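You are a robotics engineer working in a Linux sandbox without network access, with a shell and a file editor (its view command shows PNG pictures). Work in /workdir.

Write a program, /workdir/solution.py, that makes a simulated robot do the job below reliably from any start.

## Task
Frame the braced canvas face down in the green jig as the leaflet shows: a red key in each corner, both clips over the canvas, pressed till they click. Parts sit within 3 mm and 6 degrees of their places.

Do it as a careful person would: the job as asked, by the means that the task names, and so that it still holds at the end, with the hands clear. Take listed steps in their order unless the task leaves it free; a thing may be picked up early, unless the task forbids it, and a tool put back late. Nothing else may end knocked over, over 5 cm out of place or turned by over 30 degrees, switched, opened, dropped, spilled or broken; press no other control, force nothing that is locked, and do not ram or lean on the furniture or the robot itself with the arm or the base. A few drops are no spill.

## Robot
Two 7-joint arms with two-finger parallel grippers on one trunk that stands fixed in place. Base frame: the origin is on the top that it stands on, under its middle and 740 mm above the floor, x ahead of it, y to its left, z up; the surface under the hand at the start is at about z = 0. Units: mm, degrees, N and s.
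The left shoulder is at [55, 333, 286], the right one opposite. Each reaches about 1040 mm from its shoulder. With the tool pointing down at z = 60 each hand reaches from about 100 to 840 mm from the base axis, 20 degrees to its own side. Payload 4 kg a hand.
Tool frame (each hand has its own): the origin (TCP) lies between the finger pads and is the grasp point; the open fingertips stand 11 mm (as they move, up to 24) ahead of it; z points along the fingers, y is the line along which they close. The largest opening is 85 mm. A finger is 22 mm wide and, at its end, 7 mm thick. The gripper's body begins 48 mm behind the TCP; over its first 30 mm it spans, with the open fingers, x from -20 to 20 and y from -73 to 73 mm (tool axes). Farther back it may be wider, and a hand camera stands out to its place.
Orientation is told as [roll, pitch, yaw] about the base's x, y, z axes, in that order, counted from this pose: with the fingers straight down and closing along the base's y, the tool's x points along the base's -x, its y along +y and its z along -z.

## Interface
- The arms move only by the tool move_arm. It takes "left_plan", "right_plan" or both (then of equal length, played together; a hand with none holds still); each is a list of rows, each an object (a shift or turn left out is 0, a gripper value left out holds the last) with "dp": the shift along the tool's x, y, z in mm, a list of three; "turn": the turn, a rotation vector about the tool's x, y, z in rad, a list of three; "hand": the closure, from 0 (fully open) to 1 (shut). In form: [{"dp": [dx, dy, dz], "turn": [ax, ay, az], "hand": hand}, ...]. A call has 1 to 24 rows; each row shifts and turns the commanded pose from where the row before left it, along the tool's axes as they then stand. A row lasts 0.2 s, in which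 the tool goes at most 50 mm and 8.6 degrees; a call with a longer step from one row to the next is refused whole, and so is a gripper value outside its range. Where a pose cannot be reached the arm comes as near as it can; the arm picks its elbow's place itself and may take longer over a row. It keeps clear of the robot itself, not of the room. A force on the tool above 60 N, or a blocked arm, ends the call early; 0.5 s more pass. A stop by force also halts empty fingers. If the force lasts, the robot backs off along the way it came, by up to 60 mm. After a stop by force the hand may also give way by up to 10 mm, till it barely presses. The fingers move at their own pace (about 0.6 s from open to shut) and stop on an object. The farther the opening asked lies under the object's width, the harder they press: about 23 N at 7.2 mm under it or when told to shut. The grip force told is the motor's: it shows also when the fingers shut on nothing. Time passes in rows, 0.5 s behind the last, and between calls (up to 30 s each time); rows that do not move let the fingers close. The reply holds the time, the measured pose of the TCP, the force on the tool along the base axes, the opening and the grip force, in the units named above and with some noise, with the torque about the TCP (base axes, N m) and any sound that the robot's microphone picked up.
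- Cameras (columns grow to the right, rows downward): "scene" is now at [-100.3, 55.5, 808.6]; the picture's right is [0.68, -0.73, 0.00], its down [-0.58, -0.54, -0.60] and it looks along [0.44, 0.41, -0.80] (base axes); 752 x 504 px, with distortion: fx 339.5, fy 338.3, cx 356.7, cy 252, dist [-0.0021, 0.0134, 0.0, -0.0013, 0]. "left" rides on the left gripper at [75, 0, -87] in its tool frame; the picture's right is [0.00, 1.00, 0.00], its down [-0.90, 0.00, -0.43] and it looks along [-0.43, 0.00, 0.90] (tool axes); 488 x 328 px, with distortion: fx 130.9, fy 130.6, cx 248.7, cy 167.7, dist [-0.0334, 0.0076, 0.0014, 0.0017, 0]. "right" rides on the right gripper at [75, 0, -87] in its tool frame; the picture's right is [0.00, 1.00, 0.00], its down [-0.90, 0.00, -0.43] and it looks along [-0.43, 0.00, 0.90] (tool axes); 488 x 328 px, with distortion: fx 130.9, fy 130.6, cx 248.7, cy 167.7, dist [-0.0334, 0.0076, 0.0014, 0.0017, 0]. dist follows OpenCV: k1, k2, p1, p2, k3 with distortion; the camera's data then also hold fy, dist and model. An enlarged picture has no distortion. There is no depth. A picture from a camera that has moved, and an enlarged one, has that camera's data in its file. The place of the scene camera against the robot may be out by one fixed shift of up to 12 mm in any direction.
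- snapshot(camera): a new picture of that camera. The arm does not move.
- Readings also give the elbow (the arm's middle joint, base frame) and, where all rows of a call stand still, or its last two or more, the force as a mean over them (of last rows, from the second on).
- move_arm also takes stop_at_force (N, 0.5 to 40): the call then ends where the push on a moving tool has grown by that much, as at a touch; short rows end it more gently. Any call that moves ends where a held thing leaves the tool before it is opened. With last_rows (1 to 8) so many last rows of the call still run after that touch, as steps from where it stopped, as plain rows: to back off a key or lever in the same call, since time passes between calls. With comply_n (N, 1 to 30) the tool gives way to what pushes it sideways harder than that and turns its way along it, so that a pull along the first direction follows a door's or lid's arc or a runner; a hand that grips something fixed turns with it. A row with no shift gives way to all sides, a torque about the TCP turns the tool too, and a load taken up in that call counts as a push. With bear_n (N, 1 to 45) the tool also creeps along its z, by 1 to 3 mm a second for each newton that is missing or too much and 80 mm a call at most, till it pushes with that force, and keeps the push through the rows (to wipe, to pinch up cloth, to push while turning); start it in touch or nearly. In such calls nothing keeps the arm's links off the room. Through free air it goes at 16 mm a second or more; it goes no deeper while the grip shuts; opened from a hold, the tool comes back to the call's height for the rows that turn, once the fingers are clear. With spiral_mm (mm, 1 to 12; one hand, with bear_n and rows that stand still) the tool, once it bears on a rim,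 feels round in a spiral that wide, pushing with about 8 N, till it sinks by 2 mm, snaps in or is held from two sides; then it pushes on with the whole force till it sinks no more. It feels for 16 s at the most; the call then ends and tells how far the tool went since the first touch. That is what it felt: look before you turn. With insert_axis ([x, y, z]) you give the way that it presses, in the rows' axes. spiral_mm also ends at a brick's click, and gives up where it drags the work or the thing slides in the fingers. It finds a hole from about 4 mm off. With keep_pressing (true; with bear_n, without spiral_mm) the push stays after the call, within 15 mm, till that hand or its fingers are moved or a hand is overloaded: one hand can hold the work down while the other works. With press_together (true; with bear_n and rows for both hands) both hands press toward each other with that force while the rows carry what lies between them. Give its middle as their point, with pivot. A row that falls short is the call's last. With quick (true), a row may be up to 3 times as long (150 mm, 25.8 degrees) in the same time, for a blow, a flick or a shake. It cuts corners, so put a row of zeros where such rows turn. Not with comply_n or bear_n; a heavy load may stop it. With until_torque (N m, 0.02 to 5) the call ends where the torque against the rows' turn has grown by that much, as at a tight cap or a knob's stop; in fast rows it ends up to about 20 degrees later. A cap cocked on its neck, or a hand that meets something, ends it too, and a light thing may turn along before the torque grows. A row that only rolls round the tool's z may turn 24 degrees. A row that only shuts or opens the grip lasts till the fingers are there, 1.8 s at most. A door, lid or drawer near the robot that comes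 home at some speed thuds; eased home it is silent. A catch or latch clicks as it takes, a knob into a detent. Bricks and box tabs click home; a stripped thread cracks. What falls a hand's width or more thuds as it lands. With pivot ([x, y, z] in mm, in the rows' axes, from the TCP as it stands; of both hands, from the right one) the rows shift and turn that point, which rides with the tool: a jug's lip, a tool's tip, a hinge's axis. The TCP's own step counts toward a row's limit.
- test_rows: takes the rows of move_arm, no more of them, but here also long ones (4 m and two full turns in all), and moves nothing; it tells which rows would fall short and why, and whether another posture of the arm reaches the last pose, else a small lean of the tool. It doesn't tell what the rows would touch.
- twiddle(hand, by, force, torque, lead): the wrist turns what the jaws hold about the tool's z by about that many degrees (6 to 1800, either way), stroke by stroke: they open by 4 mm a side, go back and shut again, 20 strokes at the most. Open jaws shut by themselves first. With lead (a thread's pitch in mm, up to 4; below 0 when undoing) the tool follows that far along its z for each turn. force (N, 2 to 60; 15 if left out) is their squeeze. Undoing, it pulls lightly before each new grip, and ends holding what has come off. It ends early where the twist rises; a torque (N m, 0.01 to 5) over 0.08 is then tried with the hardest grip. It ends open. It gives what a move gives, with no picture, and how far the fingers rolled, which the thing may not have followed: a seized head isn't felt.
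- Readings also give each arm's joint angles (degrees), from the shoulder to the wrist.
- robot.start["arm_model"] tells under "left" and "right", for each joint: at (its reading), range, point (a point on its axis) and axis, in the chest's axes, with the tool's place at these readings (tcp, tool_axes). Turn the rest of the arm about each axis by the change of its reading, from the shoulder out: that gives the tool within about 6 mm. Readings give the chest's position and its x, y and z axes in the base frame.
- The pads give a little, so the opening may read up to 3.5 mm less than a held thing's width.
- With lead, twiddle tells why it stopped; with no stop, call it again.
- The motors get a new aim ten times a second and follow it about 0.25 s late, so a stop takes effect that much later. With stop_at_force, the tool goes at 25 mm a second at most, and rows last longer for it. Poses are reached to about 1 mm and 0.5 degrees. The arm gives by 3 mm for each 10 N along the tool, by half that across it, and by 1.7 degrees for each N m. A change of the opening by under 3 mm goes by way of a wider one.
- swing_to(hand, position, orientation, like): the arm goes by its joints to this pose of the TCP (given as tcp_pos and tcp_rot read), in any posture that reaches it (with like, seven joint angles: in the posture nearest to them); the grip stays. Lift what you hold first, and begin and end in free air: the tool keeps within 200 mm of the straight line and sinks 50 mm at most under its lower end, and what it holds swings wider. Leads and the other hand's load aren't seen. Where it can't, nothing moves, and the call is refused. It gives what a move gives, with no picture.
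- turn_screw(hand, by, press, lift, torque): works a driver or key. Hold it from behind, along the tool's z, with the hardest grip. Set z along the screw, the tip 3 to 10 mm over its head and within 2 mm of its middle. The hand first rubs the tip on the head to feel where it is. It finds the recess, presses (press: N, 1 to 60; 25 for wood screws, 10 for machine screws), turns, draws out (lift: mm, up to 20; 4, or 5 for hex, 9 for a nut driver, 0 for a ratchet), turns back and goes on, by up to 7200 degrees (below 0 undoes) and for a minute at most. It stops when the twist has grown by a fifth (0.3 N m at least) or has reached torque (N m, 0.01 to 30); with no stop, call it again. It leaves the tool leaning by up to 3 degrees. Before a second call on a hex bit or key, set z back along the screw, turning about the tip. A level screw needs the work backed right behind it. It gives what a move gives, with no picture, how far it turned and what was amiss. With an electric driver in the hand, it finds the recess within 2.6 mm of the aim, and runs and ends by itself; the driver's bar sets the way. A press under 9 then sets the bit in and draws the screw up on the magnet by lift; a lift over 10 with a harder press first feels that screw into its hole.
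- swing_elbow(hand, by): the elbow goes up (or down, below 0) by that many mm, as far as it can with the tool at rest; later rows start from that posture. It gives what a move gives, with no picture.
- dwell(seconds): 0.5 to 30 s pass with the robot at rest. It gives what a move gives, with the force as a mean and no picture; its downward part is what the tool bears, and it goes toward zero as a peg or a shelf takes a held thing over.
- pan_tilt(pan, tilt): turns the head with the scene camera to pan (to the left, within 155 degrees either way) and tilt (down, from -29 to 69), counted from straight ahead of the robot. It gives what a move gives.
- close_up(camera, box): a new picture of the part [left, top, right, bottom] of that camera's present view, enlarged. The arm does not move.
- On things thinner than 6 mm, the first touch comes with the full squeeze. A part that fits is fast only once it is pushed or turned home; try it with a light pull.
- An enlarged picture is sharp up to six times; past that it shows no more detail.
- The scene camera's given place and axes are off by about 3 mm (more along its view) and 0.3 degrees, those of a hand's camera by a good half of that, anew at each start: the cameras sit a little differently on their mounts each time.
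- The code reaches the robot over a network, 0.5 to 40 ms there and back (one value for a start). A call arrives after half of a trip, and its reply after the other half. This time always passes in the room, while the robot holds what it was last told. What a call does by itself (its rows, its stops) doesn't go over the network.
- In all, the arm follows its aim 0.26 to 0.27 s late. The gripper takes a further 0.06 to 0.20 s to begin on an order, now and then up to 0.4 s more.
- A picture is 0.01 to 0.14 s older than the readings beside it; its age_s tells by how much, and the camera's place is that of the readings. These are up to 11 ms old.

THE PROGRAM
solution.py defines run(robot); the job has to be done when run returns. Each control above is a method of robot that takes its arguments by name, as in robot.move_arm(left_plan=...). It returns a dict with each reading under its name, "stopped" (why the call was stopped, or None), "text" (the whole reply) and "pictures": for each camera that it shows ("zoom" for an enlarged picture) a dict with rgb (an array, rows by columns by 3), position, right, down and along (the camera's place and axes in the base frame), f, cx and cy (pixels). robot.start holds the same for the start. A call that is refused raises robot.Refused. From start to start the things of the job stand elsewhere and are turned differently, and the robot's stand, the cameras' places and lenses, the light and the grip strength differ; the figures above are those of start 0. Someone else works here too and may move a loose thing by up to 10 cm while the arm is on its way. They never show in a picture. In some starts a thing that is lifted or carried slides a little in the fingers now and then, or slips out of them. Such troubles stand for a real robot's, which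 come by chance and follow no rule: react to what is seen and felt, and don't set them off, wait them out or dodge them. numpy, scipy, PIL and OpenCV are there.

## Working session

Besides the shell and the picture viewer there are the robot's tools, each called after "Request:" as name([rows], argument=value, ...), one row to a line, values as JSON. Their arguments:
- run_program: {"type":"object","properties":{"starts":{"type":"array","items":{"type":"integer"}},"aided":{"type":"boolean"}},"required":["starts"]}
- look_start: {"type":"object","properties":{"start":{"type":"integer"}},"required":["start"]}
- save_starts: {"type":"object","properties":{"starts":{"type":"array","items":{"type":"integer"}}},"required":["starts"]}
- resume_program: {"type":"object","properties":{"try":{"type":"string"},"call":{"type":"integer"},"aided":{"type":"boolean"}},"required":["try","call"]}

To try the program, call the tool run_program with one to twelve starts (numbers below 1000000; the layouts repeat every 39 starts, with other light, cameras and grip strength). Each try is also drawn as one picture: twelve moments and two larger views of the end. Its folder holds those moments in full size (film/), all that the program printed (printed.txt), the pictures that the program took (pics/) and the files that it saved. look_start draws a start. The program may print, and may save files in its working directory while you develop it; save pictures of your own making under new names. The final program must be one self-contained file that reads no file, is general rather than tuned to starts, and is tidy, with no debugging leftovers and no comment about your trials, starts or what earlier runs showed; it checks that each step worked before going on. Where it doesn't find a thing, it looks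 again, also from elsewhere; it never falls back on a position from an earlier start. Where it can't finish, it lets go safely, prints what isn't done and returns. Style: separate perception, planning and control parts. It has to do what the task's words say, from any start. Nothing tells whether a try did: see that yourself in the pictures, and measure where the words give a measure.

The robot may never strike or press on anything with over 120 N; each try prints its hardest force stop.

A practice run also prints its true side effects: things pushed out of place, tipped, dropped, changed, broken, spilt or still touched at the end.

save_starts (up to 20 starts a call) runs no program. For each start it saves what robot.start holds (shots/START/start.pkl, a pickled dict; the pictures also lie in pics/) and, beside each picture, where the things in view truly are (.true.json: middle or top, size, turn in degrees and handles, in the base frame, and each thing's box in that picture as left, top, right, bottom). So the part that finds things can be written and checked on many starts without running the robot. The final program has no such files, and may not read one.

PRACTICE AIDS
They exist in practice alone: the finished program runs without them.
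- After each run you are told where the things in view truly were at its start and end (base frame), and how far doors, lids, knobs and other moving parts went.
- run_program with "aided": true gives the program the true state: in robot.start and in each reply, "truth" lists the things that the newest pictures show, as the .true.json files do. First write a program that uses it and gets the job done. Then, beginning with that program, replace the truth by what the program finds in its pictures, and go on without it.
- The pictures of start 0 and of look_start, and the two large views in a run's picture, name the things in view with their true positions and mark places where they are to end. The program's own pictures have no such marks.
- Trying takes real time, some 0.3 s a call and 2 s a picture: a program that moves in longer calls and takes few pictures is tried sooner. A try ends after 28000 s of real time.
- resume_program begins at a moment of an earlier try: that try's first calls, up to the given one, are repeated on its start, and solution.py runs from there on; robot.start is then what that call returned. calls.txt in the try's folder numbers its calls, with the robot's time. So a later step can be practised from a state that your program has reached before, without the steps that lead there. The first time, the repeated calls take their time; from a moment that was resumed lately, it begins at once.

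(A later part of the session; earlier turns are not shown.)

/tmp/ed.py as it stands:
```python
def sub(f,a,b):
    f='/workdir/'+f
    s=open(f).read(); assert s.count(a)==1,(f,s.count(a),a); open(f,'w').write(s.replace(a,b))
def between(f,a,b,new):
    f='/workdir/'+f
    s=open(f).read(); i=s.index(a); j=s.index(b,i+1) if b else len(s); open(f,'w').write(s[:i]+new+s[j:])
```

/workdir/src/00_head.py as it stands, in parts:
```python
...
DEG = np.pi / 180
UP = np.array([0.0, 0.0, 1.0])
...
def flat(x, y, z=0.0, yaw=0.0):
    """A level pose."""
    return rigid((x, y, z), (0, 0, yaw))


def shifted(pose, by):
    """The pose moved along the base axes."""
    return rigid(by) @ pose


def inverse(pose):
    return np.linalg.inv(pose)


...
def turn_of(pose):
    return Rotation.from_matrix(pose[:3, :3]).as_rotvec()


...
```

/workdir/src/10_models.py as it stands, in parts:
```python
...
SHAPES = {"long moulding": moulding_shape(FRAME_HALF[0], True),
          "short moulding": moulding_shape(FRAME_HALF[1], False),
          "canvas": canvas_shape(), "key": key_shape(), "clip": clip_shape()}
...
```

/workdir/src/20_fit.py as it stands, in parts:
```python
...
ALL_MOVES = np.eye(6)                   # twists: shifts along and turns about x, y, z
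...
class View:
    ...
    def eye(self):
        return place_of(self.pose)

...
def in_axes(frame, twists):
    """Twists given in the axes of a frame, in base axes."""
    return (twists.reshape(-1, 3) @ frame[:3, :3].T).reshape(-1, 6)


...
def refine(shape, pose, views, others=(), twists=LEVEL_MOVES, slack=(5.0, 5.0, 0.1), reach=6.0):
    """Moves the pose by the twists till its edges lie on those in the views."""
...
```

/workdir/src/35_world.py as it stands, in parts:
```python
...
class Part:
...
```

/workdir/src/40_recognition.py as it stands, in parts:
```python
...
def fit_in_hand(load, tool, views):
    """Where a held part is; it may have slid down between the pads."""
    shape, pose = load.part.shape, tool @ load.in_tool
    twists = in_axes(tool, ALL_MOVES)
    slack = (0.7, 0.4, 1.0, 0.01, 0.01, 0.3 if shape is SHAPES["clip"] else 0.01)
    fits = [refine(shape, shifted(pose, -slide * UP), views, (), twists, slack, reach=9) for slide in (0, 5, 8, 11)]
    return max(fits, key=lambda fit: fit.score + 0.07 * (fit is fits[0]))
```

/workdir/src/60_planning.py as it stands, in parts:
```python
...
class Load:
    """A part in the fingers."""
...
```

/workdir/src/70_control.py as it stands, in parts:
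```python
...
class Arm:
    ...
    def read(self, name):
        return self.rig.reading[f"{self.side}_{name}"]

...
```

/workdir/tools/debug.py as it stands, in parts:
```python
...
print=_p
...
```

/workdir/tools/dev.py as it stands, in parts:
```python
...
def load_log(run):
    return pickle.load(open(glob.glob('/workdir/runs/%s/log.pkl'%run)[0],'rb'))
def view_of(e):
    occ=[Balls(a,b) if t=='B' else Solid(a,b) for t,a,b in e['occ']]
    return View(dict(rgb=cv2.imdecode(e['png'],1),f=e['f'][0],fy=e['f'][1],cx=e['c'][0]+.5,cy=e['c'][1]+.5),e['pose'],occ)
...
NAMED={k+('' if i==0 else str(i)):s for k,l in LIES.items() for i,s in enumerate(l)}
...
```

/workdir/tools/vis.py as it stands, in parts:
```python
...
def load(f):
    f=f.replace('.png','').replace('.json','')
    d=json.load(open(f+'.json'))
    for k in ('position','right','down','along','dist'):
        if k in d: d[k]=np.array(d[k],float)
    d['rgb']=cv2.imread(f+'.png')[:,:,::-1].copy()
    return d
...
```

View /workdir/view/a.png

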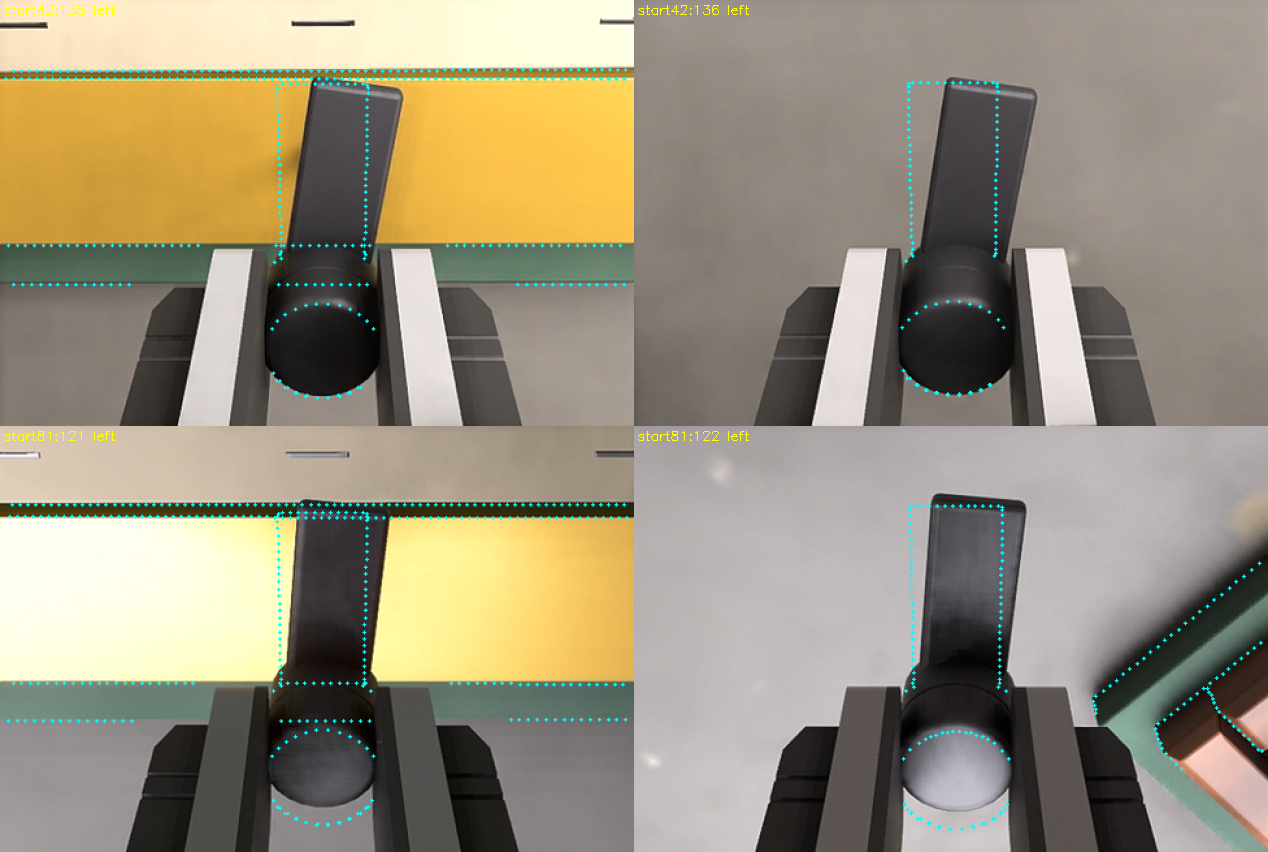

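```bash
cd /workdir; cat > /tmp/e1.py <<'EOF'
exec(open('/tmp/ed.py').read())
sub('src/40_recognition.py','''    """Where a held part is; it may have slid down between the pads."""
    shape, pose = load.part.shape, tool @ load.in_tool
    twists = in_axes(tool, ALL_MOVES)
    slack = (0.7, 0.4, 1.0, 0.01, 0.01, 0.3 if shape is SHAPES["clip"] else 0.01)
    fits = [refine(shape, shifted(pose, -slide * UP), views, (), twists, slack, reach=9) for slide in (0, 5, 8, 11)]
''','''    """Where a held part is; it may have slid down between the pads, and a clip may have rolled on its knob."""
    shape, pose = load.part.shape, tool @ load.in_tool
    rolls = shape is SHAPES["clip"]
    twists = np.vstack([in_axes(tool, ALL_MOVES[:5]), in_axes(pose if rolls else tool, ALL_MOVES[5:])])
    slack = (0.7, 0.4, 1.0, 0.01, 0.01, 0.3 if rolls else 0.01)
    fits = [refine(shape, shifted(pose, -slide * UP) @ flat(0, 0, 0, roll * DEG), views, (), twists, slack, reach=9)
            for slide in (0, 5, 8, 11) for roll in ((0, -5, 5, -10, 10, -15, 15, -21, 21) if rolls else (0,))]
''')
EOF
python3 /tmp/e1.py
cat > /tmp/t1.py <<'EOF'
exec(open('/workdir/tools/dev.py').read())
import re as _re
for tr in sorted(glob.glob('/workdir/runs/02[7-9]*/trace.txt')+glob.glob('/workdir/runs/03*/trace.txt')):
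    run=tr.split('/')[-2]
    idx=[(int(m.group(2)),m.group(1)) for m in _re.finditer(r'inhand clip (\S+) .*\[(\d+)\]',open(tr).read())]
    if not idx or not glob.glob('/workdir/runs/%s/log.pkl'%run): continue
    L=load_log(run)['log']
    for i,old in idx:
        e=L[i]; v=view_of(e); t=time.time()
        ld=Load(Part('clip',NAMED[e['load'][0]],np.eye(4)),None,e['load'][1],None)
        f=fit_in_hand(ld,e['tool'],[v]); d=inverse(e['tool']@e['load'][1])@f.pose
        print(run,i,old,'%.2f'%f.score,d[:3,3],turn_of(d)/DEG,'%.1fs'%(time.time()-t))
EOF
timeout 500 python3 /tmp/t1.py; sed -n 1,140p src/60_planning.py
```

```text
027_start157 115 0.70:0.70 0.70 [-0.36  0.06  0.42] [ 0.17 -0.11  0.86] 0.4s
027_start157 119 0.78:0.78 0.78 [ 0.08  0.72 -0.29] [-0.11  0.06 -0.08] 0.4s
027_start158 110 0.74:0.74 0.74 [0.05 0.55 1.18] [-0.07  0.   -0.53] 0.4s
027_start158 115 0.64:0.64 0.64 [0.16 0.21 0.2 ] [0.07 0.04 0.69] 0.3s
027_start158 132 0.75:0.75 0.75 [-0.07  0.59  0.49] [-0.01 -0.04  0.23] 0.4s
027_start163 111 0.80:0.80 0.80 [-0.1  -0.18  0.11] [ 0.06 -0.06 -0.31] 0.4s
027_start163 116 0.72:0.72 0.72 [-0.02  0.39  0.35] [-0.01 -0.07 -0.4 ] 0.3s
027_start164 114 0.75:0.75 0.75 [-0.03  0.53  0.58] [0.02 0.02 0.99] 0.4s
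027_start164 119 0.75:0.75 0.75 [0.11 0.36 0.26] [0.01 0.1  0.51] 0.4s
027_start165 101 0.74:0.74 0.74 [-0.16  0.4   0.34] [ 0.04 -0.04  1.27] 0.3s
027_start165 106 0.76:0.76 0.76 [ 0.19  0.31 -0.25] [ 0.05 -0.02 -1.59] 0.3s
027_start168 107 0.69:0.69 0.69 [-0.38  0.36  0.41] [ 0.1  -0.13  1.14] 0.3s
027_start168 111 0.66:0.66 0.65 [ 0.14  0.06 -0.3 ] [ 0.09 -0.04 -0.08] 0.3s
027_start170 143 0.79:0.79 0.79 [-0.04  0.48  0.18] [-0.09  0.13  0.89] 0.3s
027_start170 148 0.75:0.75 0.73 [ 0.23 -0.51 -0.17] [-0.05  0.05  1.07] 0.3s
027_start170 150 0.71:0.71 0.71 [ 0.09  0.25 -0.18] [-0.05 -0.01  0.37] 0.4s
027_start44 133 0.80:0.80 0.80 [0.07 0.39 0.94] [-0.02 -0.03 -5.01] 0.3s
027_start44 138 0.70:0.70 0.72 [-0.19  1.33  1.42] [-0.17  0.    0.62] 0.4s
027_start58 113 0.66:0.66 0.67 [-0.02  0.01 -0.42] [ 0.17  0.07 -0.45] 0.3s
027_start58 117 0.75:0.75 0.75 [-0.14  0.64 -0.12] [-0.01 -0.04 -0.6 ] 0.4s
029_start156 118 0.75:0.75 0.75 [-0.07  0.11  0.06] [ 0.03 -0.06 -1.29] 0.3s
029_start156 123 0.72:0.72 0.72 [ 0.3   0.05 -0.22] [ 0.08 -0.05  0.63] 0.3s
029_start159 148 0.76:0.76 0.76 [-0.06 -0.5   0.04] [ 0.2  -0.01 -0.32] 0.3s
029_start169 120 0.75:0.75 0.75 [-0.27 -0.3   0.31] [ 0.16 -0.01 -0.45] 0.3s
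029_start169 125 0.69:0.69 0.69 [-0.04  0.09 -0.06] [-0.03  0.03 -0.13] 0.3s
029_start173 118 0.79:0.79 0.78 [ 0.44  0.24 -0.43] [-0.    0.1   2.07] 0.3s
029_start195 119 0.78:0.78 0.78 [-0.29  0.42  0.7 ] [-0.02 -0.04 -0.07] 0.4s
029_start195 124 0.65:0.65 0.65 [-0.18  0.38 -0.17] [ 0.02 -0.11 -0.9 ] 0.4s
029_start42 135 0.25:0.25 0.79 [-0.06  0.56  0.27] [ 0.01  0.   -8.8 ] 0.4s
029_start42 136 0.24:0.24 0.76 [0.16 0.5  0.43] [-0.06  0.1  -9.55] 0.4s
029_start42 138 0.75:0.75 0.75 [0.24 0.06 0.64] [ 0.03  0.02 -0.74] 0.4s
032_start167 109 0.63:0.63 0.63 [ 0.33  0.2  -0.26] [-0.03  0.01 -0.68] 0.4s
032_start167 114 0.75:0.75 0.75 [-0.22  0.32 -0.45] [-0.03  0.09 -0.23] 0.3s
032_start173 114 0.75:0.75 0.75 [-0.17 -0.16  0.35] [ 0.04  0.07 -0.49] 0.3s
032_start173 118 0.73:0.73 0.72 [-0.02 -0.09  0.08] [-0.08  0.12  0.14] 0.4s
032_start198 131 0.68:0.68 0.68 [ 0.03  0.77 -1.11] [ 0.01  0.05 -1.25] 0.3s
032_start198 136 0.71:0.71 0.70 [ 0.5  -0.11  0.98] [-0.01 -0.02 -0.49] 0.3s
032_start198 138 0.79:0.79 0.79 [-0.18  0.22  0.54] [ 0.04 -0.14  0.7 ] 0.3s
032_start81 114 0.76:0.76 0.76 [0.31 0.01 0.88] [-0.    0.   -1.06] 0.3s
032_start81 119 0.60:0.60 0.61 [ 0.02  0.15 -0.25] [-0.01  0.   -1.83] 0.3s
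032_start81 121 0.28:0.28 0.71 [-0.06 -0.07 -3.83] [ 0.05  0.04 -6.16] 0.3s
032_start81 122 0.26:0.26 0.67 [ 0.03 -0.03 -3.66] [ 0.01  0.04 -6.34] 0.3s
032_start81 124 0.75:0.75 0.75 [-0.14 -0.11  0.43] [ 0.04 -0.01 -0.24] 0.3s


# ======================================================================================
# Planning, part 2: free postures, and routes between them
# ======================================================================================

HOVER = 75.0            # how high over the table a part's underside is carried
LOOSE_HEIGHT = MOULDING_HEIGHT + PIN_HEIGHT
LINK_SLACK, HAND_SLACK = 20.0, 6.0
SWING_SLACK = 18.0      # how much further the hand and its load keep from the furniture on their way
SIGHT_LINE = unit(np.array([0, -0.2, 1]))      # in a hand camera's axes: clear of the fingers


@dataclass
class Load:
    """A part in the fingers."""
    part: Part
    grasp: "Grasp"
    in_tool: np.ndarray     # the part's pose in the tool frame, as last measured
    goal: "Goal"
    tries: int = 2          # how often it may still be offered to a place before it has to be taken anew


class Space:
    """The room that one arm has, with its fingers at an opening and with what they hold."""

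    def __init__(self, world, chain, other_arm, opening=50.0, load=None):
        self.chain, self.load = chain, load
        self.furniture = world.furniture()
        self.bodies = Balls.joined([MAST, other_arm])
        self.floor = world.height() + 8
        self.jig = Solid(prism(rectangle(*np.outer(BOARD_HALF, (-1, 1)).ravel()), 0, self.floor)).moved(world.jig)
        self.in_tool = finger_balls(opening)
        if load:
            points = np.vstack([solid.points(30) for solid in load.part.shape.solids_at(load.in_tool)])
            self.in_tool = np.vstack([self.in_tool, np.c_[points, np.zeros(len(points))]])

    def clearance(self, postures, at_work=False):
        """How much room each posture has to spare; at work, the fingers may go in among the things."""
        centres, radii = self.chain.balls(postures, self.in_tool)
        room = self.bodies.distance(centres)
        room[:, FOREARM:] = np.minimum(room[:, FOREARM:], self.chain.column().distance(centres[:, FOREARM:]))
        to_furniture = np.min([body.distance(centres) for body in self.furniture], 0)
        if at_work:
            room = np.min([room, centres[..., 2] - LOOSE_HEIGHT, self.jig.distance(centres)], 0)
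            room[:, PALM:] = np.inf
        else:
            room = np.minimum(room, centres[..., 2] - self.floor)
            to_furniture[:, HAND:] -= SWING_SLACK
        room = np.minimum(room, to_furniture)
        upper_arm = norm(centres[:, HAND:, None] - centres[:, None, :ELBOW]) - radii[:ELBOW]
        room[:, HAND:] = np.minimum(room[:, HAND:], upper_arm.min(2))
        slack = np.where(np.arange(len(radii)) < HAND, LINK_SLACK, HAND_SLACK)
        return (room - radii - slack)[:, SHOULDER:].min(1)

    def is_free(self, postures):
        return self.chain.within_range(postures, 4 * DEG) & (self.clearance(postures) > 0)

    def strain(self, postures, room):
        """A cost for being cramped, near a joint's limit or stretched out."""
        to_limit = np.minimum(postures - self.chain.low, self.chain.high - postures).min(1)
        return (np.maximum(1 - room / 25, 0) + np.maximum(1 - to_limit / (10 * DEG), 0)
                + 2 * np.maximum(1 - postures[:, 3] / (35 * DEG), 0) + 0.4 * np.abs(postures[:, [2, 4]]).max(1))

    def stances(self, pose, lift=0.0, onward=()):
        """Free postures `lift` above a tool pose, and their costs. From them the tool can go down and shift onward."""
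        hover = shifted(pose, lift * UP)
        above = self.chain.postures(hover) if pose[2, 2] < -0.4 and not self.chain.is_refused(hover) else []
        if not len(above):
            return np.zeros((0, 7)), np.zeros(0)
        postures, room, good = above, self.clearance(above, True), True
        for target in [pose] + [shifted(pose, shift) for shift in onward]:
            postures, miss = self.chain.settle(postures, target)
            room = np.minimum(room, self.clearance(postures, True))
            good = good & (room > 0) & (miss < 1) & self.chain.within_range(postures, 3 * DEG)
        return above[good], np.maximum(self.strain(above, room), self.strain(postures, room))[good]

    def upright(self, tools):
        """Where the top of the load, or the back of the empty hand, points."""
        return tools[:, :3, :3] @ (self.load.in_tool[:3, 2] if self.load else -UP)

    def passable(self, start, end, gently):
        """Whether the joints can go evenly from one posture to the other; gently is level and low."""
        path = np.linspace(start, end, int(np.abs(end - start).max() / (2.5 * DEG)) + 3)
        tools = self.chain.tools(path)
        places = tools[:, :3, 3]
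        chord = places[-1] - places[0]
        share = ((places - places[0]) @ chord / max(chord @ chord, 1)).clip(0, 1)
        heights, lean = places[:, 2], np.arccos(self.upright(tools)[:, 2].clip(-1, 1))
        if norm(places - places[0] - share[:, None] * chord).max() > 160 or heights.min() < min(heights[[0, -1]]) - 35:
            return False
        if gently and (heights.max() > max(heights[[0, -1]]) + 30 or lean.max() > max(lean[[0, -1]]) + 12 * DEG):
            return False
        room = self.clearance(path)
        leaving = [room[i] + 0.15 * norm(places - places[i]) for i in (0, -1)]
        return np.all(room > np.minimum(np.min(leaving, 0), 0) - 3)

    def waypoints(self, start, end, count, gently, random):
        """Free postures scattered about the way between two others, many of them upright."""
        share, spread = random.uniform(0.05, 0.95, (count, 1)), random.uniform(0, 0.8, (count, 1)) ** 2
        scattered = start + share * (end - start) + spread * random.normal(size=(count, 7))
        tools = self.chain.tools(scattered)
        up = self.upright(tools)
        righting = unit(np.cross(up, UP)) * np.arccos(up[:, 2:].clip(-1, 1))
        tools[:, :3, :3] = Rotation.from_rotvec(righting).as_matrix() @ tools[:, :3, :3]
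        heights = self.chain.tools(np.array([start, end]))[:, 2, 3]
        tools[:, 2, 3] = np.interp(share[:, 0], (0, 1), heights) + (20 if gently else 350) * random.uniform(size=count) ** 3
        postures, miss = self.chain.settle(scattered, tools, 6)
        postures = np.vstack([postures[miss < 30], scattered[:0 if gently else count // 2]])
        return postures[self.is_free(postures)]

    def route(self, start, end, known, random, detour=False):
        """The postures to swing through, perhaps some known ones, and at last `end`; None if there is no way."""
        for gently, count, known_count in ((bool(self.load), 120, 0), (bool(self.load), 300, 8), (False, 300, 8)):
            if not detour and self.passable(start, end, gently):
                return [end]
            between = self.waypoints(start, end, count, gently, random)
            way = self.shortest_way(np.vstack([start, end, between, *known[:known_count]]), gently)
            if way:
                return way
        return self.explore(start, end, random)

    def shortest_way(self, nodes, gently):
        """The way from the first of some postures to the second, through at least one of the others."""
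        lengths, free = cdist(nodes, nodes, "chebyshev") + 0.1 * cdist(nodes, nodes) + 0.3, set()
        lengths[0, 1] = lengths[1, 0] = np.inf
        for _ in range(500):
            _, onward = dijkstra(lengths, indices=1, return_predecessors=True)
            if onward[0] < 0:
                break
            way = [0]
            while way[-1] != 1:
                way.append(onward[way[-1]])
            for leg in set(zip(way, way[1:])) - free:
                if self.passable(*nodes[list(leg)], gently):
                    free.add(leg)
                else:
                    lengths[leg] = lengths[leg[::-1]] = np.inf
            if free.issuperset(zip(way, way[1:])):
                return list(nodes[way[1:]])
```

```bash
cd /workdir; for f in runs/0[2-3]*/trace.txt; do d=$(dirname $f); n=$(grep -c "rec clip[123] OK" $f); p=$(grep -c "PLAN clip[123]" $f); [ $n -gt 0 ] && echo $d ok $n plans $p $(ls $d/log.pkl 2>/dev/null); done; ls tools; sed -n 440,462p runs/032_start42/calls.txt
```

```text
runs/027_start167 ok 6 plans 0
runs/029_start172 ok 4 plans 0
runs/032_start42 ok 8 plans 0
base.py
brief.sh
build.sh
debug.py
dev.py
ex1.py
ex2.py
hook_roll.py
jigs.pkl
kin.py
logmont.py
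mech.py
mech_run.py
mont.py
plan_all.py
show.py
stress.py
vis.py
440 792.7 s swing_to
441 793.6 s move_arm
442 793.7 s close_up
443 796.8 s swing_to
444 796.9 s close_up
445 799.4 s move_arm
446 801.9 s move_arm
447 803.3 s move_arm
448 805.3 s move_arm
449 807.8 s swing_to
450 807.8 s close_up
451 808.0 s close_up
452 808.0 s close_up
453 809.0 s move_arm
454 809.1 s close_up
455 809.2 s close_up
456 809.2 s close_up
457 809.3 s close_up
458 823.9 s close_up
459 830.2 s pan_tilt
460 830.2 s close_up
461 830.3 s close_up
462 830.4 s close_up
```

```bash
cd /workdir; grep -c "PLAN clip[123]" runs/*/trace.txt | grep -v ":0"; echo; grep -c "PLAN key[12]" runs/*/trace.txt | grep -v ":0"; echo; grep -h -i "STOPPED.*\(left the\|slip\|leave\)" runs/0[23]*/trace.txt | cut -c1-170 | head -5; grep -i -c "STOPPED.*\(left the\|slip\|leave\)" runs/0[23]*/trace.txt | grep -v ":0" | wc -l; ls -d runs/0[23]* | wc -l; cat tools/hook_roll.py; sed -n 140,549p src/60_planning.py
```

```text
runs/019_start47/trace.txt:2
runs/032_start159/trace.txt:3

[ 187|128] STOPPED swing_to stopped (left hand): the held thing left the tool; the commanded pose is now the measured one [array([137.3, 125.6, 108.9])]
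[ 187|128] Setback: stopped (left hand): the held thing left the tool; the commanded pose is now the measured one
[ 354|233] STOPPED swing_to stopped (left hand): the held thing left the tool; the commanded pose is now the measured one [array([369.4, 349.5, 108.2])]
[ 354|233] Setback: stopped (left hand): the held thing left the tool; the commanded pose is now the measured one
[ 488|321] STOPPED swing_to stopped (left hand): the held thing left the tool; the commanded pose is now the measured one [array([343.2, 137.6, 101.8])]
22
76
# topple mouldings on purpose (by tripping them the wrong way), then let the job go on
_TRY=[0]
def _wrong_roll(job,part,sign):
    sh=part.shape; pl=job.planner
    if sh not in ROLLED[part.kind]: G=Grip([(11,0)],22,across(34),either_way((22,0.8),(44,2.3)))
    else: G=GRIPS[sh]
    fake=Shape('any'); GRIPS[fake]=G
    turn=flat(0,0,0,np.pi*(sign>0))
    tilt=rigid(turn=(48*DEG,0,0))@turn; tilt=shifted(tilt,(14-sh.corners_at(tilt)[:,2].min())*UP)
    spots=pl.handiest(pl.free_spots(replace(part,shape=ROLLED[part.kind][1]),20),np.s_[:120:3])
    goals=[Goal(s@tilt) for s in spots]
    for _ in range(3):
        tr=pl.direct([part],goals,job.mover.starts(),grasps(fake)); arm=job.rig.arm(tr.side); cam=job.watcher.cameras[arm]
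        if cam.calibrated: break
        job.watcher.calibrate(arm)
    job.mover.go(arm,tr.posture); arm.open_to(tr.grasp.opening)
    P=part.pose; job.watcher.measure(cam,part)
    if gap_between(P,part.pose)[1]>1 or part.shape is not sh: _p('other lie'); return part
    job.hands.pick(arm,part,tr.grasp,tr.goal)
    (g,overs,costs),=pl.deliveries(pl.space(arm.side),part,tr.grasp,[tr.goal])
    job.mover.go(arm,overs[np.argmin(costs+travel(arm.posture,overs)[0])])
    pose=g.pose
    arm.line(arm.tool_for(shifted(pose,(60+25*_TRY[0])*UP)),step=15); _TRY[0]+=1
    arm.line(rigid(place_of(arm.aim),14*DEG*levelled(pose@turn,0)[:3,0])@shifted(arm.aim,-place_of(arm.aim)))
    arm.open_to(85); arm.load=None; arm.rise(20)
    known=list(job.world.parts); job.watcher.find(part.kind,place_of(pose))
    new=[p for p in job.world.parts if p not in known][0]; _p('NOW',_NAME[new.shape],_xy(new.pose)); return new
_ts=Job.take_stock
def _ts2(job):
    _ts(job)
    if not hasattr(job,'did'):
        job.did=1
        kind=KINDS[int(np.sum(job.rig.robot.start['pictures']['scene']['rgb'],dtype=np.int64))%len(KINDS)]
        if not job.world.loose(kind): return True
        part=min(job.world.loose(kind),key=lambda p:min(abs(norm(p.pose[:2,3]-a.chain.shoulder[:2])-480) for a in job.rig.arms))
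        for _ in range(4):
          try:
            if part.rolled: break
            part=_wrong_roll(job,part,(-1,1)[int(job.rig.reading['time']*10)%2])
          except (AttributeError,IndexError,ValueError) as e: _p('hook failed',repr(e)); break
    return True
Job.take_stock=_ts2
                return list(nodes[way[1:]])
        return None

    def explore(self, start, end, random):
        """Finds a way through a tight spot by growing trees of short swings from both ends till they meet."""
        trees = [[start]], [[end]]
        for turn in range(3000):
            own, other = trees[turn % 2], trees[1 - turn % 2]
            target = start + random.uniform() * (end - start) + random.normal(0, 0.9, 7)
            branch = own[norm(np.array([way[-1] for way in own]) - target).argmin()]
            step = branch[-1] + random.uniform(0.1, 0.8) * unit(target - branch[-1])
            if self.is_free(step) and self.passable(branch[-1], step, False):
                own.append(branch + [step])
                back = other[norm(np.array([way[-1] for way in other]) - step).argmin()]
                if self.passable(step, back[-1], False):
                    way = own[-1] + back[::-1]
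                    return self.shortened(way[::-1] if turn % 2 else way)
        return None

    def shortened(self, way):
        """Those postures after the first of a free way that cannot be skipped."""
        if len(way) == 1:
            return []
        last = max(i for i in range(1, len(way)) if i == 1 or self.passable(way[0], way[i], False))
        return [way[last]] + self.shortened(way[last:])


def travel(starts, ends):
    """The cost of going from each of some postures to each of some others."""
    return 0.4 * cdist(np.atleast_2d(starts), np.atleast_2d(ends), "chebyshev")


def resting_posture(world, chain, other_chain):
    """Upright, with the hand high up and turned away from the other arm as far as the walls allow."""
    outward = -np.sign(chain.shoulder[1])
    postures = np.array([(outward * swing, -8, 0, 62, 0, 100, 0) for swing in (40, 25, 10, -5, -20, -35, -50)]) * DEG
    room = Space(world, chain, other_chain.column()).clearance(postures)
    return postures[np.argmax(np.minimum(room, 30))]


# ======================================================================================
# Planning, part 3: grasps, transfers and places to look from
# ======================================================================================

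@dataclass
class Grip:
    """How a shape is taken."""
    lows: list          # (height of the fingertips over the part's underside, cost)
    top: float          # up to where the pads touch it
    ways: list          # (turn of the hand against the part in degrees, width between the pads, cost)
    offsets: list       # (along the pads, cost)
    tilt: float = 0.0   # of the hand toward the part's +y, in degrees; the other measures are tilted with it
    aside: float = 0.0  # of the hand along that y
    roll: float = 0.0   # how far a toppled moulding is then turned toward its -y side, in degrees


def either_way(*offsets):
    return [(0, 0)] + [(sign * offset, cost) for offset, cost in offsets for sign in (-1, 1)]


def across(width, cost=0.0):
    return [(yaw, width, cost) for yaw in (0, 180)]


def lengthwise(width, cost=0.0):
    return [(yaw, width, cost) for yaw in (-90, 90)]


def rolling_grip(shape, tilt, depth, roll):
    """Across, and only `depth` down the sides, so that the lower finger stays off the table when the hand turns."""
    _, y, z = apply(rigid(turn=(tilt * DEG, 0, 0)), np.vstack([solid.corners for solid in shape.solids[:2]])).T
    low = min(z[side * y > (side * y).max() - 0.5].max() for side in (-1, 1)) - depth
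    return Grip([(low, 0)], z.max(), across(np.ptp(y)), ALONG_MOULDING, tilt, (y.min() + y.max()) / 2, roll)


ALONG_MOULDING = either_way((22, 0.8), (44, 2.3))
MOULDING_GRIP = Grip([(9.5, 0), (BOARD_TOP + 3, 2.75)], MOULDING_HEIGHT, across(MOULDING_WIDTH), ALONG_MOULDING)
KNOB = 2 * CLIP_RADIUS
TO_CAMERA = [(-4, 0), (2, 1)]       # offsets that keep the pads off the table when a part is turned up
RISKY = 20.0                        # the cost of a grasp that is only tried when nothing else is left
GRIPS = {
    SHAPES["long moulding"]: MOULDING_GRIP,
    SHAPES["short moulding"]: MOULDING_GRIP,
    **{shape: rolling_grip(shape, *way) for shape, way in zip(
        ROLLED["long moulding"] + ROLLED["short moulding"],
        ((0, 11, 50), (0, 5.5, 43), (30, 6.5, 50), (24.3, 11, 70), (0, 11, 50), (15, 5.5, 61), (24.3, 11, 70)))},
    SHAPES["canvas"]: Grip([(5, 0)], CANVAS_HEIGHT, lengthwise(BRACE_WIDTH), either_way((15, 0.5))),
    SHAPES["key"]: Grip([(4.8, 0), (10, RISKY)], KEY_HEIGHT, lengthwise(2 * KEY[0]) + across(2 * KEY[1], 2.5),
                        either_way((6, 4))),
    KEY_ON_SIDE: Grip([(3, 0)], 2 * KEY[1], across(2 * KEY[0]) + lengthwise(KEY_HEIGHT, 1), TO_CAMERA),
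    KEY_ON_END: Grip([(3, 0)], 2 * KEY[0], across(2 * KEY[1]) + lengthwise(KEY_HEIGHT, 1), TO_CAMERA),
    SHAPES["clip"]: Grip([(5.5, 0)], CLIP_HEIGHT, [(yaw - 90, KNOB, abs(yaw) / 120) for yaw in range(-150, 181, 30)],
                         either_way((6, 4))),
    CLIP_ON_TOP: Grip([(3, 0)], CLIP_HEIGHT, across(KNOB), TO_CAMERA),
    **{shape: Grip([(3, 0)], KNOB, across(KNOB), either_way((8.5, 0), (11, 1))) for shape in CLIPS_ON_SIDE}}
LEANS = (0, 12, -12, 24, -24, 36, -36, 48, 60)      # above 0 the camera is on the upper side
RIGHTING = 72 * DEG     # how far a toppled key or clip is turned; it falls the rest of the way
SWEEP = 45.0            # how far the opening hand draws a rolled moulding on, so that it trips over
TURNING_HEIGHT = 14.0   # how far over the table such turns end
FINGER_MARGIN = 2.5
COLUMN_LIMITS = (59.5, 54.0)    # how near the robot lets the pads, and the rest of a gripper, come to a column's axis
RELEASE_PLAY = 8.0      # how much wider than the part the fingers open to let go of it


@dataclass(eq=False)
class Grasp:
    tool: np.ndarray    # the tool's pose in the part's frame
    width: float        # of the part between the pads; 0 if the closed fingers only press on it
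    opening: float      # on the way down
    cost: float


@dataclass(eq=False)
class Goal:
    pose: np.ndarray
    place: int = None   # None for a free spot on the table


@dataclass
class Transfer:
    cost: float
    side: str
    part: Part
    grasp: Grasp
    posture: np.ndarray     # hovering over the part
    goal: Goal


def pads_over(turned, opening, low, top):
    """The tool pose whose pads reach down to `low`, with what they cover below `top` about the z axis."""
    x, z = np.meshgrid(np.linspace(-PAD_HALF_WIDTH, PAD_HALF_WIDTH, 23), fingertip(opening) - np.arange(PAD_LENGTH))
    pad = apply(turned, np.c_[x.ravel(), np.zeros(x.size), z.ravel()])
    rise = low - pad[:, 2].min()
    x, y, _ = pad[pad[:, 2] + rise <= top].mean(0)
    return shifted(turned, (-x, -y, rise))


def leaning(yaw, lean):
    """The hand, turned about the vertical and leaning about its closing line, in degrees."""
    return flat(0, 0, 0, yaw * DEG) @ TOOL_DOWN @ rigid(turn=(0, lean * DEG, 0))


@lru_cache(maxsize=None)
def grasps(shape):
    """All grasps of a shape, the best first."""
    grip, found = GRIPS[shape], []
    for (yaw, width, way_cost), (offset, offset_cost), (low, low_cost), lean in itertools.product(
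            grip.ways, grip.offsets, grip.lows, LEANS):
        tool = shifted(pads_over(leaning(yaw, lean), width, low, grip.top), offset * flat(0, 0, 0, yaw * DEG)[:3, 0])
        tool = rigid(turn=(-grip.tilt * DEG, 0, 0)) @ shifted(tool, (0, grip.aside, 0))
        cost = way_cost + offset_cost + low_cost + (abs(lean) / 15) ** 1.5
        found += [Grasp(tool, width, width + 18, cost), Grasp(tool, width, width + 9, cost + 0.5)]
    return sorted(found, key=lambda grasp: grasp.cost)


@lru_cache(maxsize=None)
def touches(shape):
    """Ways to set the closed fingers on top of a shape, a little above it; beside the pin, if it has one."""
    height = max(solid.corners[:, 2].max() for solid in shape.solids[:2]) + FINGER_MARGIN + 0.5
    spots = (-25, 25) if shape is SHAPES["long moulding"] else (0,)
    found = []
    for x, yaw, lean, aside in itertools.product(spots, range(0, 360, 15), LEANS, (0, -4, 4)):
        tool = shifted(pads_over(leaning(yaw, lean), 0, height, height + 0.5), (x, 0, 0)) @ flat(0, aside)
        found.append(Grasp(tool, 0, 0, abs(lean) / 12 + abs(aside) / 2))
    return sorted(found, key=lambda grasp: grasp.cost)


@lru_cache(maxsize=None)
def footprint(shape):
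    """Points over the table that a part takes up with the fingers, and with the hand if that is to roll it over."""
    corners = shape.corners_at(np.eye(4))
    bodies = [Solid(corners), Solid(prism(circle(grasps(shape)[0].opening / 2 + 12, corners=8), 0, 1))]
    if GRIPS[shape].roll:
        bodies += [Solid(np.vstack([corners, corners - (0, SWEEP + 15, 0)])), Solid(prism(rectangle(-60, 60, -190, 0), 0, 1))]
    points = np.vstack([body.points(6) for body in bodies]) * (1, 1, 0)
    return points[np.unique(np.round(points / 12), axis=0, return_index=True)[1]]


def is_on_edge(part, pose):
    """Whether this is the pose in which a toppled moulding is held to be tripped over."""
    return part.rolled and pose[2, 1] > 0.6


def sweep_from(pose):
    """The level shift that trips it over."""
    return -SWEEP * levelled(pose, 0)[:3, 1]


@lru_cache(maxsize=None)
def gripper_skin(opening):
    return np.vstack([solid.points(5) for solid in gripper_solids(opening)])


def finger_room(tool, opening, bodies, height=40.0):
    """The least distance from the gripper, up to a height over the TCP, to the bodies."""
    points = apply(tool, gripper_skin(opening))
    points = points[points[:, 2] < tool[2, 3] + height]
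    return min([body.distance(points).min(initial=np.inf) for body in bodies], default=np.inf)


def held_pose(part, grasp, tool):
    """A part's pose in the tool frame once the pads have squared it up and centred it."""
    x, _, z = apply(inverse(tool), place_of(part.pose))
    pose = inverse(grasp.tool)
    pose[[0, 2], 3] = x, z
    return pose


def lift_from(pose):
    return max(HOVER - pose[2, 3], 45.0)


class Planner:
    """Chooses what an arm is to do. While one arm works, the other is at rest."""

    def __init__(self, world, chains):
        self.world, self.chains = world, chains
        self.random = np.random.default_rng(0)

    def other_chain(self, side):
        return next(chain for name, chain in self.chains.items() if name != side)

    def rest(self, side):
        return resting_posture(self.world, self.chains[side], self.other_chain(side))

    def space(self, side):
        other = self.other_chain(side)
        return Space(self.world, self.chains[side], other.body(resting_posture(self.world, other, self.chains[side])))

    def targets(self, part):
        """Where a part is wanted: in an open place or, if it is toppled, where it can be set up again."""
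        turns = part.shape.like_turns
        if not part.toppled:
            return [Goal(self.world.seat(part.kind, place) @ turn, place)
                    for place in self.world.open_places(part.kind) for turn in turns]
        tilt = rigid(turn=(GRIPS[part.shape].roll * DEG, 0, 0) if part.rolled else (0, -RIGHTING, 0))
        tilt = shifted(tilt, (TURNING_HEIGHT - part.shape.corners_at(tilt)[:, 2].min()) * UP)
        if part.rolled:
            return [Goal(spot @ tilt) for spot in self.handiest(self.free_spots(part, 5), np.s_[:60:3])]
        spots = np.array([flat(x, y) for x, y in np.unique(self.free_spots(part, 45)[:, :2, 3], axis=0)])
        return [Goal(spot @ flat(0, 0, 0, yaw * DEG) @ tilt @ turn)
                for spot in self.handiest(spots, np.s_[:6:5]) for yaw in range(0, 360, 45) for turn in turns]

    def handiest(self, poses, ranks):
        """For each arm, the poses of these ranks when sorted by how easy they are to work at."""
        places = poses.reshape(-1, 4, 4)[:, :2, 3]
        costs = [np.abs(norm(places - chain.shoulder[:2]) - 560) + 0.3 * norm(places - self.world.jig[:2, 3])
                 for chain in self.chains.values()]
        return [poses[i] for cost in costs for i in np.argsort(cost)[ranks]]

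    def fingers_fit(self, part, pose, tool, opening):
        """Whether the open fingers would have room around the part, if it lay at the pose."""
        point = place_of(pose @ tool)
        bodies = self.world.things(part, point, 110) + part.shape.solids_at(pose) + [TABLE]
        return finger_room(pose @ tool, opening, bodies) > FINGER_MARGIN and all(
            self.is_clear(shifted(pose @ tool, lift * UP), opening) for lift in (0, lift_from(pose)))

    def is_clear(self, tool, opening):
        """Whether the gripper keeps off the leaflet and the robot's fixed parts."""
        near = [body for body in self.world.fixtures() if body.distance(place_of(tool)) < 130]
        skin, axes = gripper_skin(opening), [chain.shoulder[:2] for chain in self.chains.values()]
        limits = np.where(skin[:, 2] > fingertip(opening) - PAD_LENGTH, *COLUMN_LIMITS)
        return (np.all(cdist(axes, apply(tool, skin)[:, :2]) > limits)
                and finger_room(tool, opening, near, np.inf) > FINGER_MARGIN)

    def stances(self, space, part, pose, tool, opening):
        onward = [sweep_from(pose) - TURNING_HEIGHT * UP] if is_on_edge(part, pose) else []
        postures, costs = space.stances(pose @ tool, lift_from(pose), onward)
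        fit = len(postures) and self.fingers_fit(part, pose, tool, opening)
        return (postures, costs) if fit else (postures[:0], costs[:0])

    def deliveries(self, space, part, grasp, goals):
        """(goal, postures over it, their costs) for the goals that a part can be brought to in a grasp."""
        options = []
        for goal in goals:
            sinks = POCKET_DEPTH * (part.kind == "key" and goal.place is not None)      # further than the fingers go
            options.append((goal, *self.stances(space, part, shifted(goal.pose, sinks * UP), grasp.tool,
                                                grasp.width + RELEASE_PLAY)))
        return [option for option in options if len(option[1])]

    def direct(self, parts, goals, starts, choices, limit=np.inf):
        """The cheapest way to take one of the parts to one of the goals, in one of the grasps to choose from.

        `starts` holds, for each arm that may do it, its posture and the cost of calling on it.
        """
        best, spaces = None, {side: self.space(side) for side in starts}
        for grasp, side in itertools.product(choices, starts) if goals else ():
            if grasp.cost > min(limit, best.grasp.cost + 1.2 if best else np.inf):
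                break
            posture, first_cost = starts[side]
            picks = [(part, *self.stances(spaces[side], part, part.pose, grasp.tool, grasp.opening)) for part in parts]
            picks = [pick for pick in picks if len(pick[1])]
            puts = self.deliveries(spaces[side], picks[0][0], grasp, goals) if picks else []
            for (part, hovers, costs), (goal, overs, put_costs) in itertools.product(picks, puts):
                totals = (first_cost + grasp.cost + part.wear + costs + travel(posture, hovers)[0]
                          + (travel(hovers, overs) + put_costs).min(1))
                if best is None or totals.min() < best.cost:
                    best = Transfer(totals.min(), side, part, grasp, hovers[totals.argmin()], goal)
        return best

    def room_for(self, part, poses, outline):
        """For each of some poses of a part at one height, the room between an outline of it and all else."""
        world = self.world
        outlines = (outline * [1, 1, 0] + 3 * UP) @ poses[:, :3, :3].transpose(0, 2, 1) + poses[:, None, :3, 3]
        things = [solid for solid in world.things(part) if solid.corners[:, 2].max() > poses[0, 2, 3] + 1]
        room = [body.distance(outlines) for body in things + world.furniture() + world.fixtures()]
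        return np.min(room + [apply(inverse(world.jig), outlines)[..., 1] - world.front - 20], 0).min(1)

    def free_spots(self, part, room=12):
        """Poses on the table with room around them for the part and the fingers."""
        world = self.world
        spots = itertools.product(np.arange(world.left + 100, OWN_RIGHT - part.shape.radius, 40),
                                  np.arange(world.front + 80, world.back - 100, 40),
                                  np.arange(0, part.shape.period, np.pi / 4))
        poses = np.array([world.jig @ flat(x, y, 0, yaw) for x, y, yaw in spots])
        for stride in (9, 1):
            poses = poses[self.room_for(part, poses, footprint(part.shape)[::stride]) > room] if len(poses) else poses
        return poses

    def drag_goals(self, part, reach):
        """Spots, `reach` away, that a part can be drawn to without touching anything, and at which it can be taken."""
        spaces, found = [self.space(side) for side in self.chains], []
        choices = [grasp for grasp in grasps(part.shape) if grasp.opening > grasp.width + 12][:60]
        for shift in at_height(circle(reach, corners=16), 0):
            way = np.array([shifted(part.pose, share * shift) for share in np.linspace(0, 1, 7)])
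            room = self.room_for(part, way, part.shape.skin)
            if room.min() > min(room[0], 4) - 0.5 and room[-1] > reach / 4 and any(
                    len(self.stances(space, part, way[-1], grasp.tool, grasp.opening + 5)[0])
                    for grasp in choices for space in spaces):
                found.append((room[-1], Goal(way[-1])))
        return [goal for _, goal in sorted(found, key=lambda option: -option[0])[:4]]

    def finishers(self, part, targets, count=4):
        """The best (grasp, side) in which a part can be brought to one of its targets."""
        spaces = {side: self.space(side) for side in self.chains}
        return list(itertools.islice(((grasp, side) for grasp, side in itertools.product(grasps(part.shape), spaces)
                                      if self.deliveries(spaces[side], part, grasp, targets)), count))

    def staging_goals(self, part, first, finishers, count=8):
        """Free spots in reach of the first arm at which the part can be taken in a finishing grasp."""
        spaces = {side: self.space(side) for side in self.chains}

        def awkwardness(pose):
            sides = {first, finishers[0][1]}
            return (max(abs(norm(pose[:2, 3] - self.chains[side].shoulder[:2]) - 460) for side in sides)
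                    + 0.15 * norm(place_of(pose) - place_of(self.world.jig)))
        spots = sorted(self.free_spots(part), key=awkwardness)[:200]
        good = (Goal(pose) for pose in spots if any(
            len(self.stances(spaces[side], part, pose, grasp.tool, grasp.opening)[0]) for grasp, side in finishers))
        return list(itertools.islice(good, count))

    def transfer(self, parts, starts):
        """What to do next with one of some like parts: take it to a target or to a handier spot, or draw it free."""
        def cheapest(options):
            return min(filter(None, options), key=lambda option: option.cost, default=None)

        def staging(choices):
            return cheapest(self.direct([part], self.staging_goals(part, side, finishers), {side: start}, choices)
                            for part, (side, start) in itertools.product(parts, starts.items()))

        def dragging(reach):
            return cheapest(self.direct([part], self.drag_goals(part, reach), starts, touches(shape)) for part in parts)

        shape, targets = parts[0].shape, self.targets(parts[0])
        finishers = self.finishers(parts[0], targets)
        if not finishers:
            return None
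        safe, risky = ([grasp for grasp in grasps(shape) if (grasp.cost >= RISKY) == wanted] for wanted in (False, True))
        return (self.direct(parts, targets, starts, safe, max(4.0, finishers[-1][0].cost + 0.1))
                or staging(safe)
                or self.direct(parts, targets, starts, safe)
                or dragging(45) or dragging(28) or dragging(80) or dragging(15)
                or staging(risky))

    def goals_for(self, side, load):
        """Lists of goals for a held part, the most wanted first."""
        part = load.part
        targets = self.targets(part)
        if load.goal:
            yield [goal for goal in [load.goal] if load.tries or goal.place is None]
            yield targets if load.tries else []
        finishers = self.finishers(part, targets)
        yield self.staging_goals(part, side, finishers, 20) if finishers else []
        yield [Goal(pose) for pose in self.random.permutation(self.free_spots(part))[:150]]

    def delivery(self, side, load, posture):
        """Where to bring a held part, and the posture over that goal; None if there is nowhere."""
        for goals in self.goals_for(side, load):
            options = [(cost, goal, over)
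                       for goal, overs, costs in self.deliveries(self.space(side), load.part, load.grasp, goals)
                       for over, cost in zip(overs, costs + travel(posture, overs)[0])]
            if options:
                return min(options, key=lambda option: option[0])[1:]
        return None

    def lookouts(self, side, points, distance, posture):
        """(cost, posture, yaw) from which a hand's camera looks at the points, the cheapest first."""
        space, points, found = self.space(side), np.atleast_2d(points), []
        for yaw, lean in itertools.product(range(-180, 180, 30), (0, 20, -20, -35)):
            tool = leaning(yaw, lean)
            tool = shifted(tool, points.mean(0) - apply(tool @ CAMERA_MOUNT, distance * SIGHT_LINE))
            postures, costs = space.stances(tool)
            free = space.clearance(postures) > 8 if len(postures) else []
            if any(free):
                costs = costs[free] + travel(posture, postures[free])[0]
                best, eye = postures[free][costs.argmin()], place_of(tool @ CAMERA_MOUNT)
                bodies = self.world.fixtures() + [space.bodies, space.chain.body(best, with_hand=False)]
                hidden = np.any([body.hides(points + 5 * UP, eye) for body in bodies], 0).mean()
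                found += [(costs.min() + abs(lean) / 30 + 8 * hidden, best, yaw * DEG)] if hidden < 0.8 else []
        return sorted(found, key=lambda lookout: lookout[0])
```

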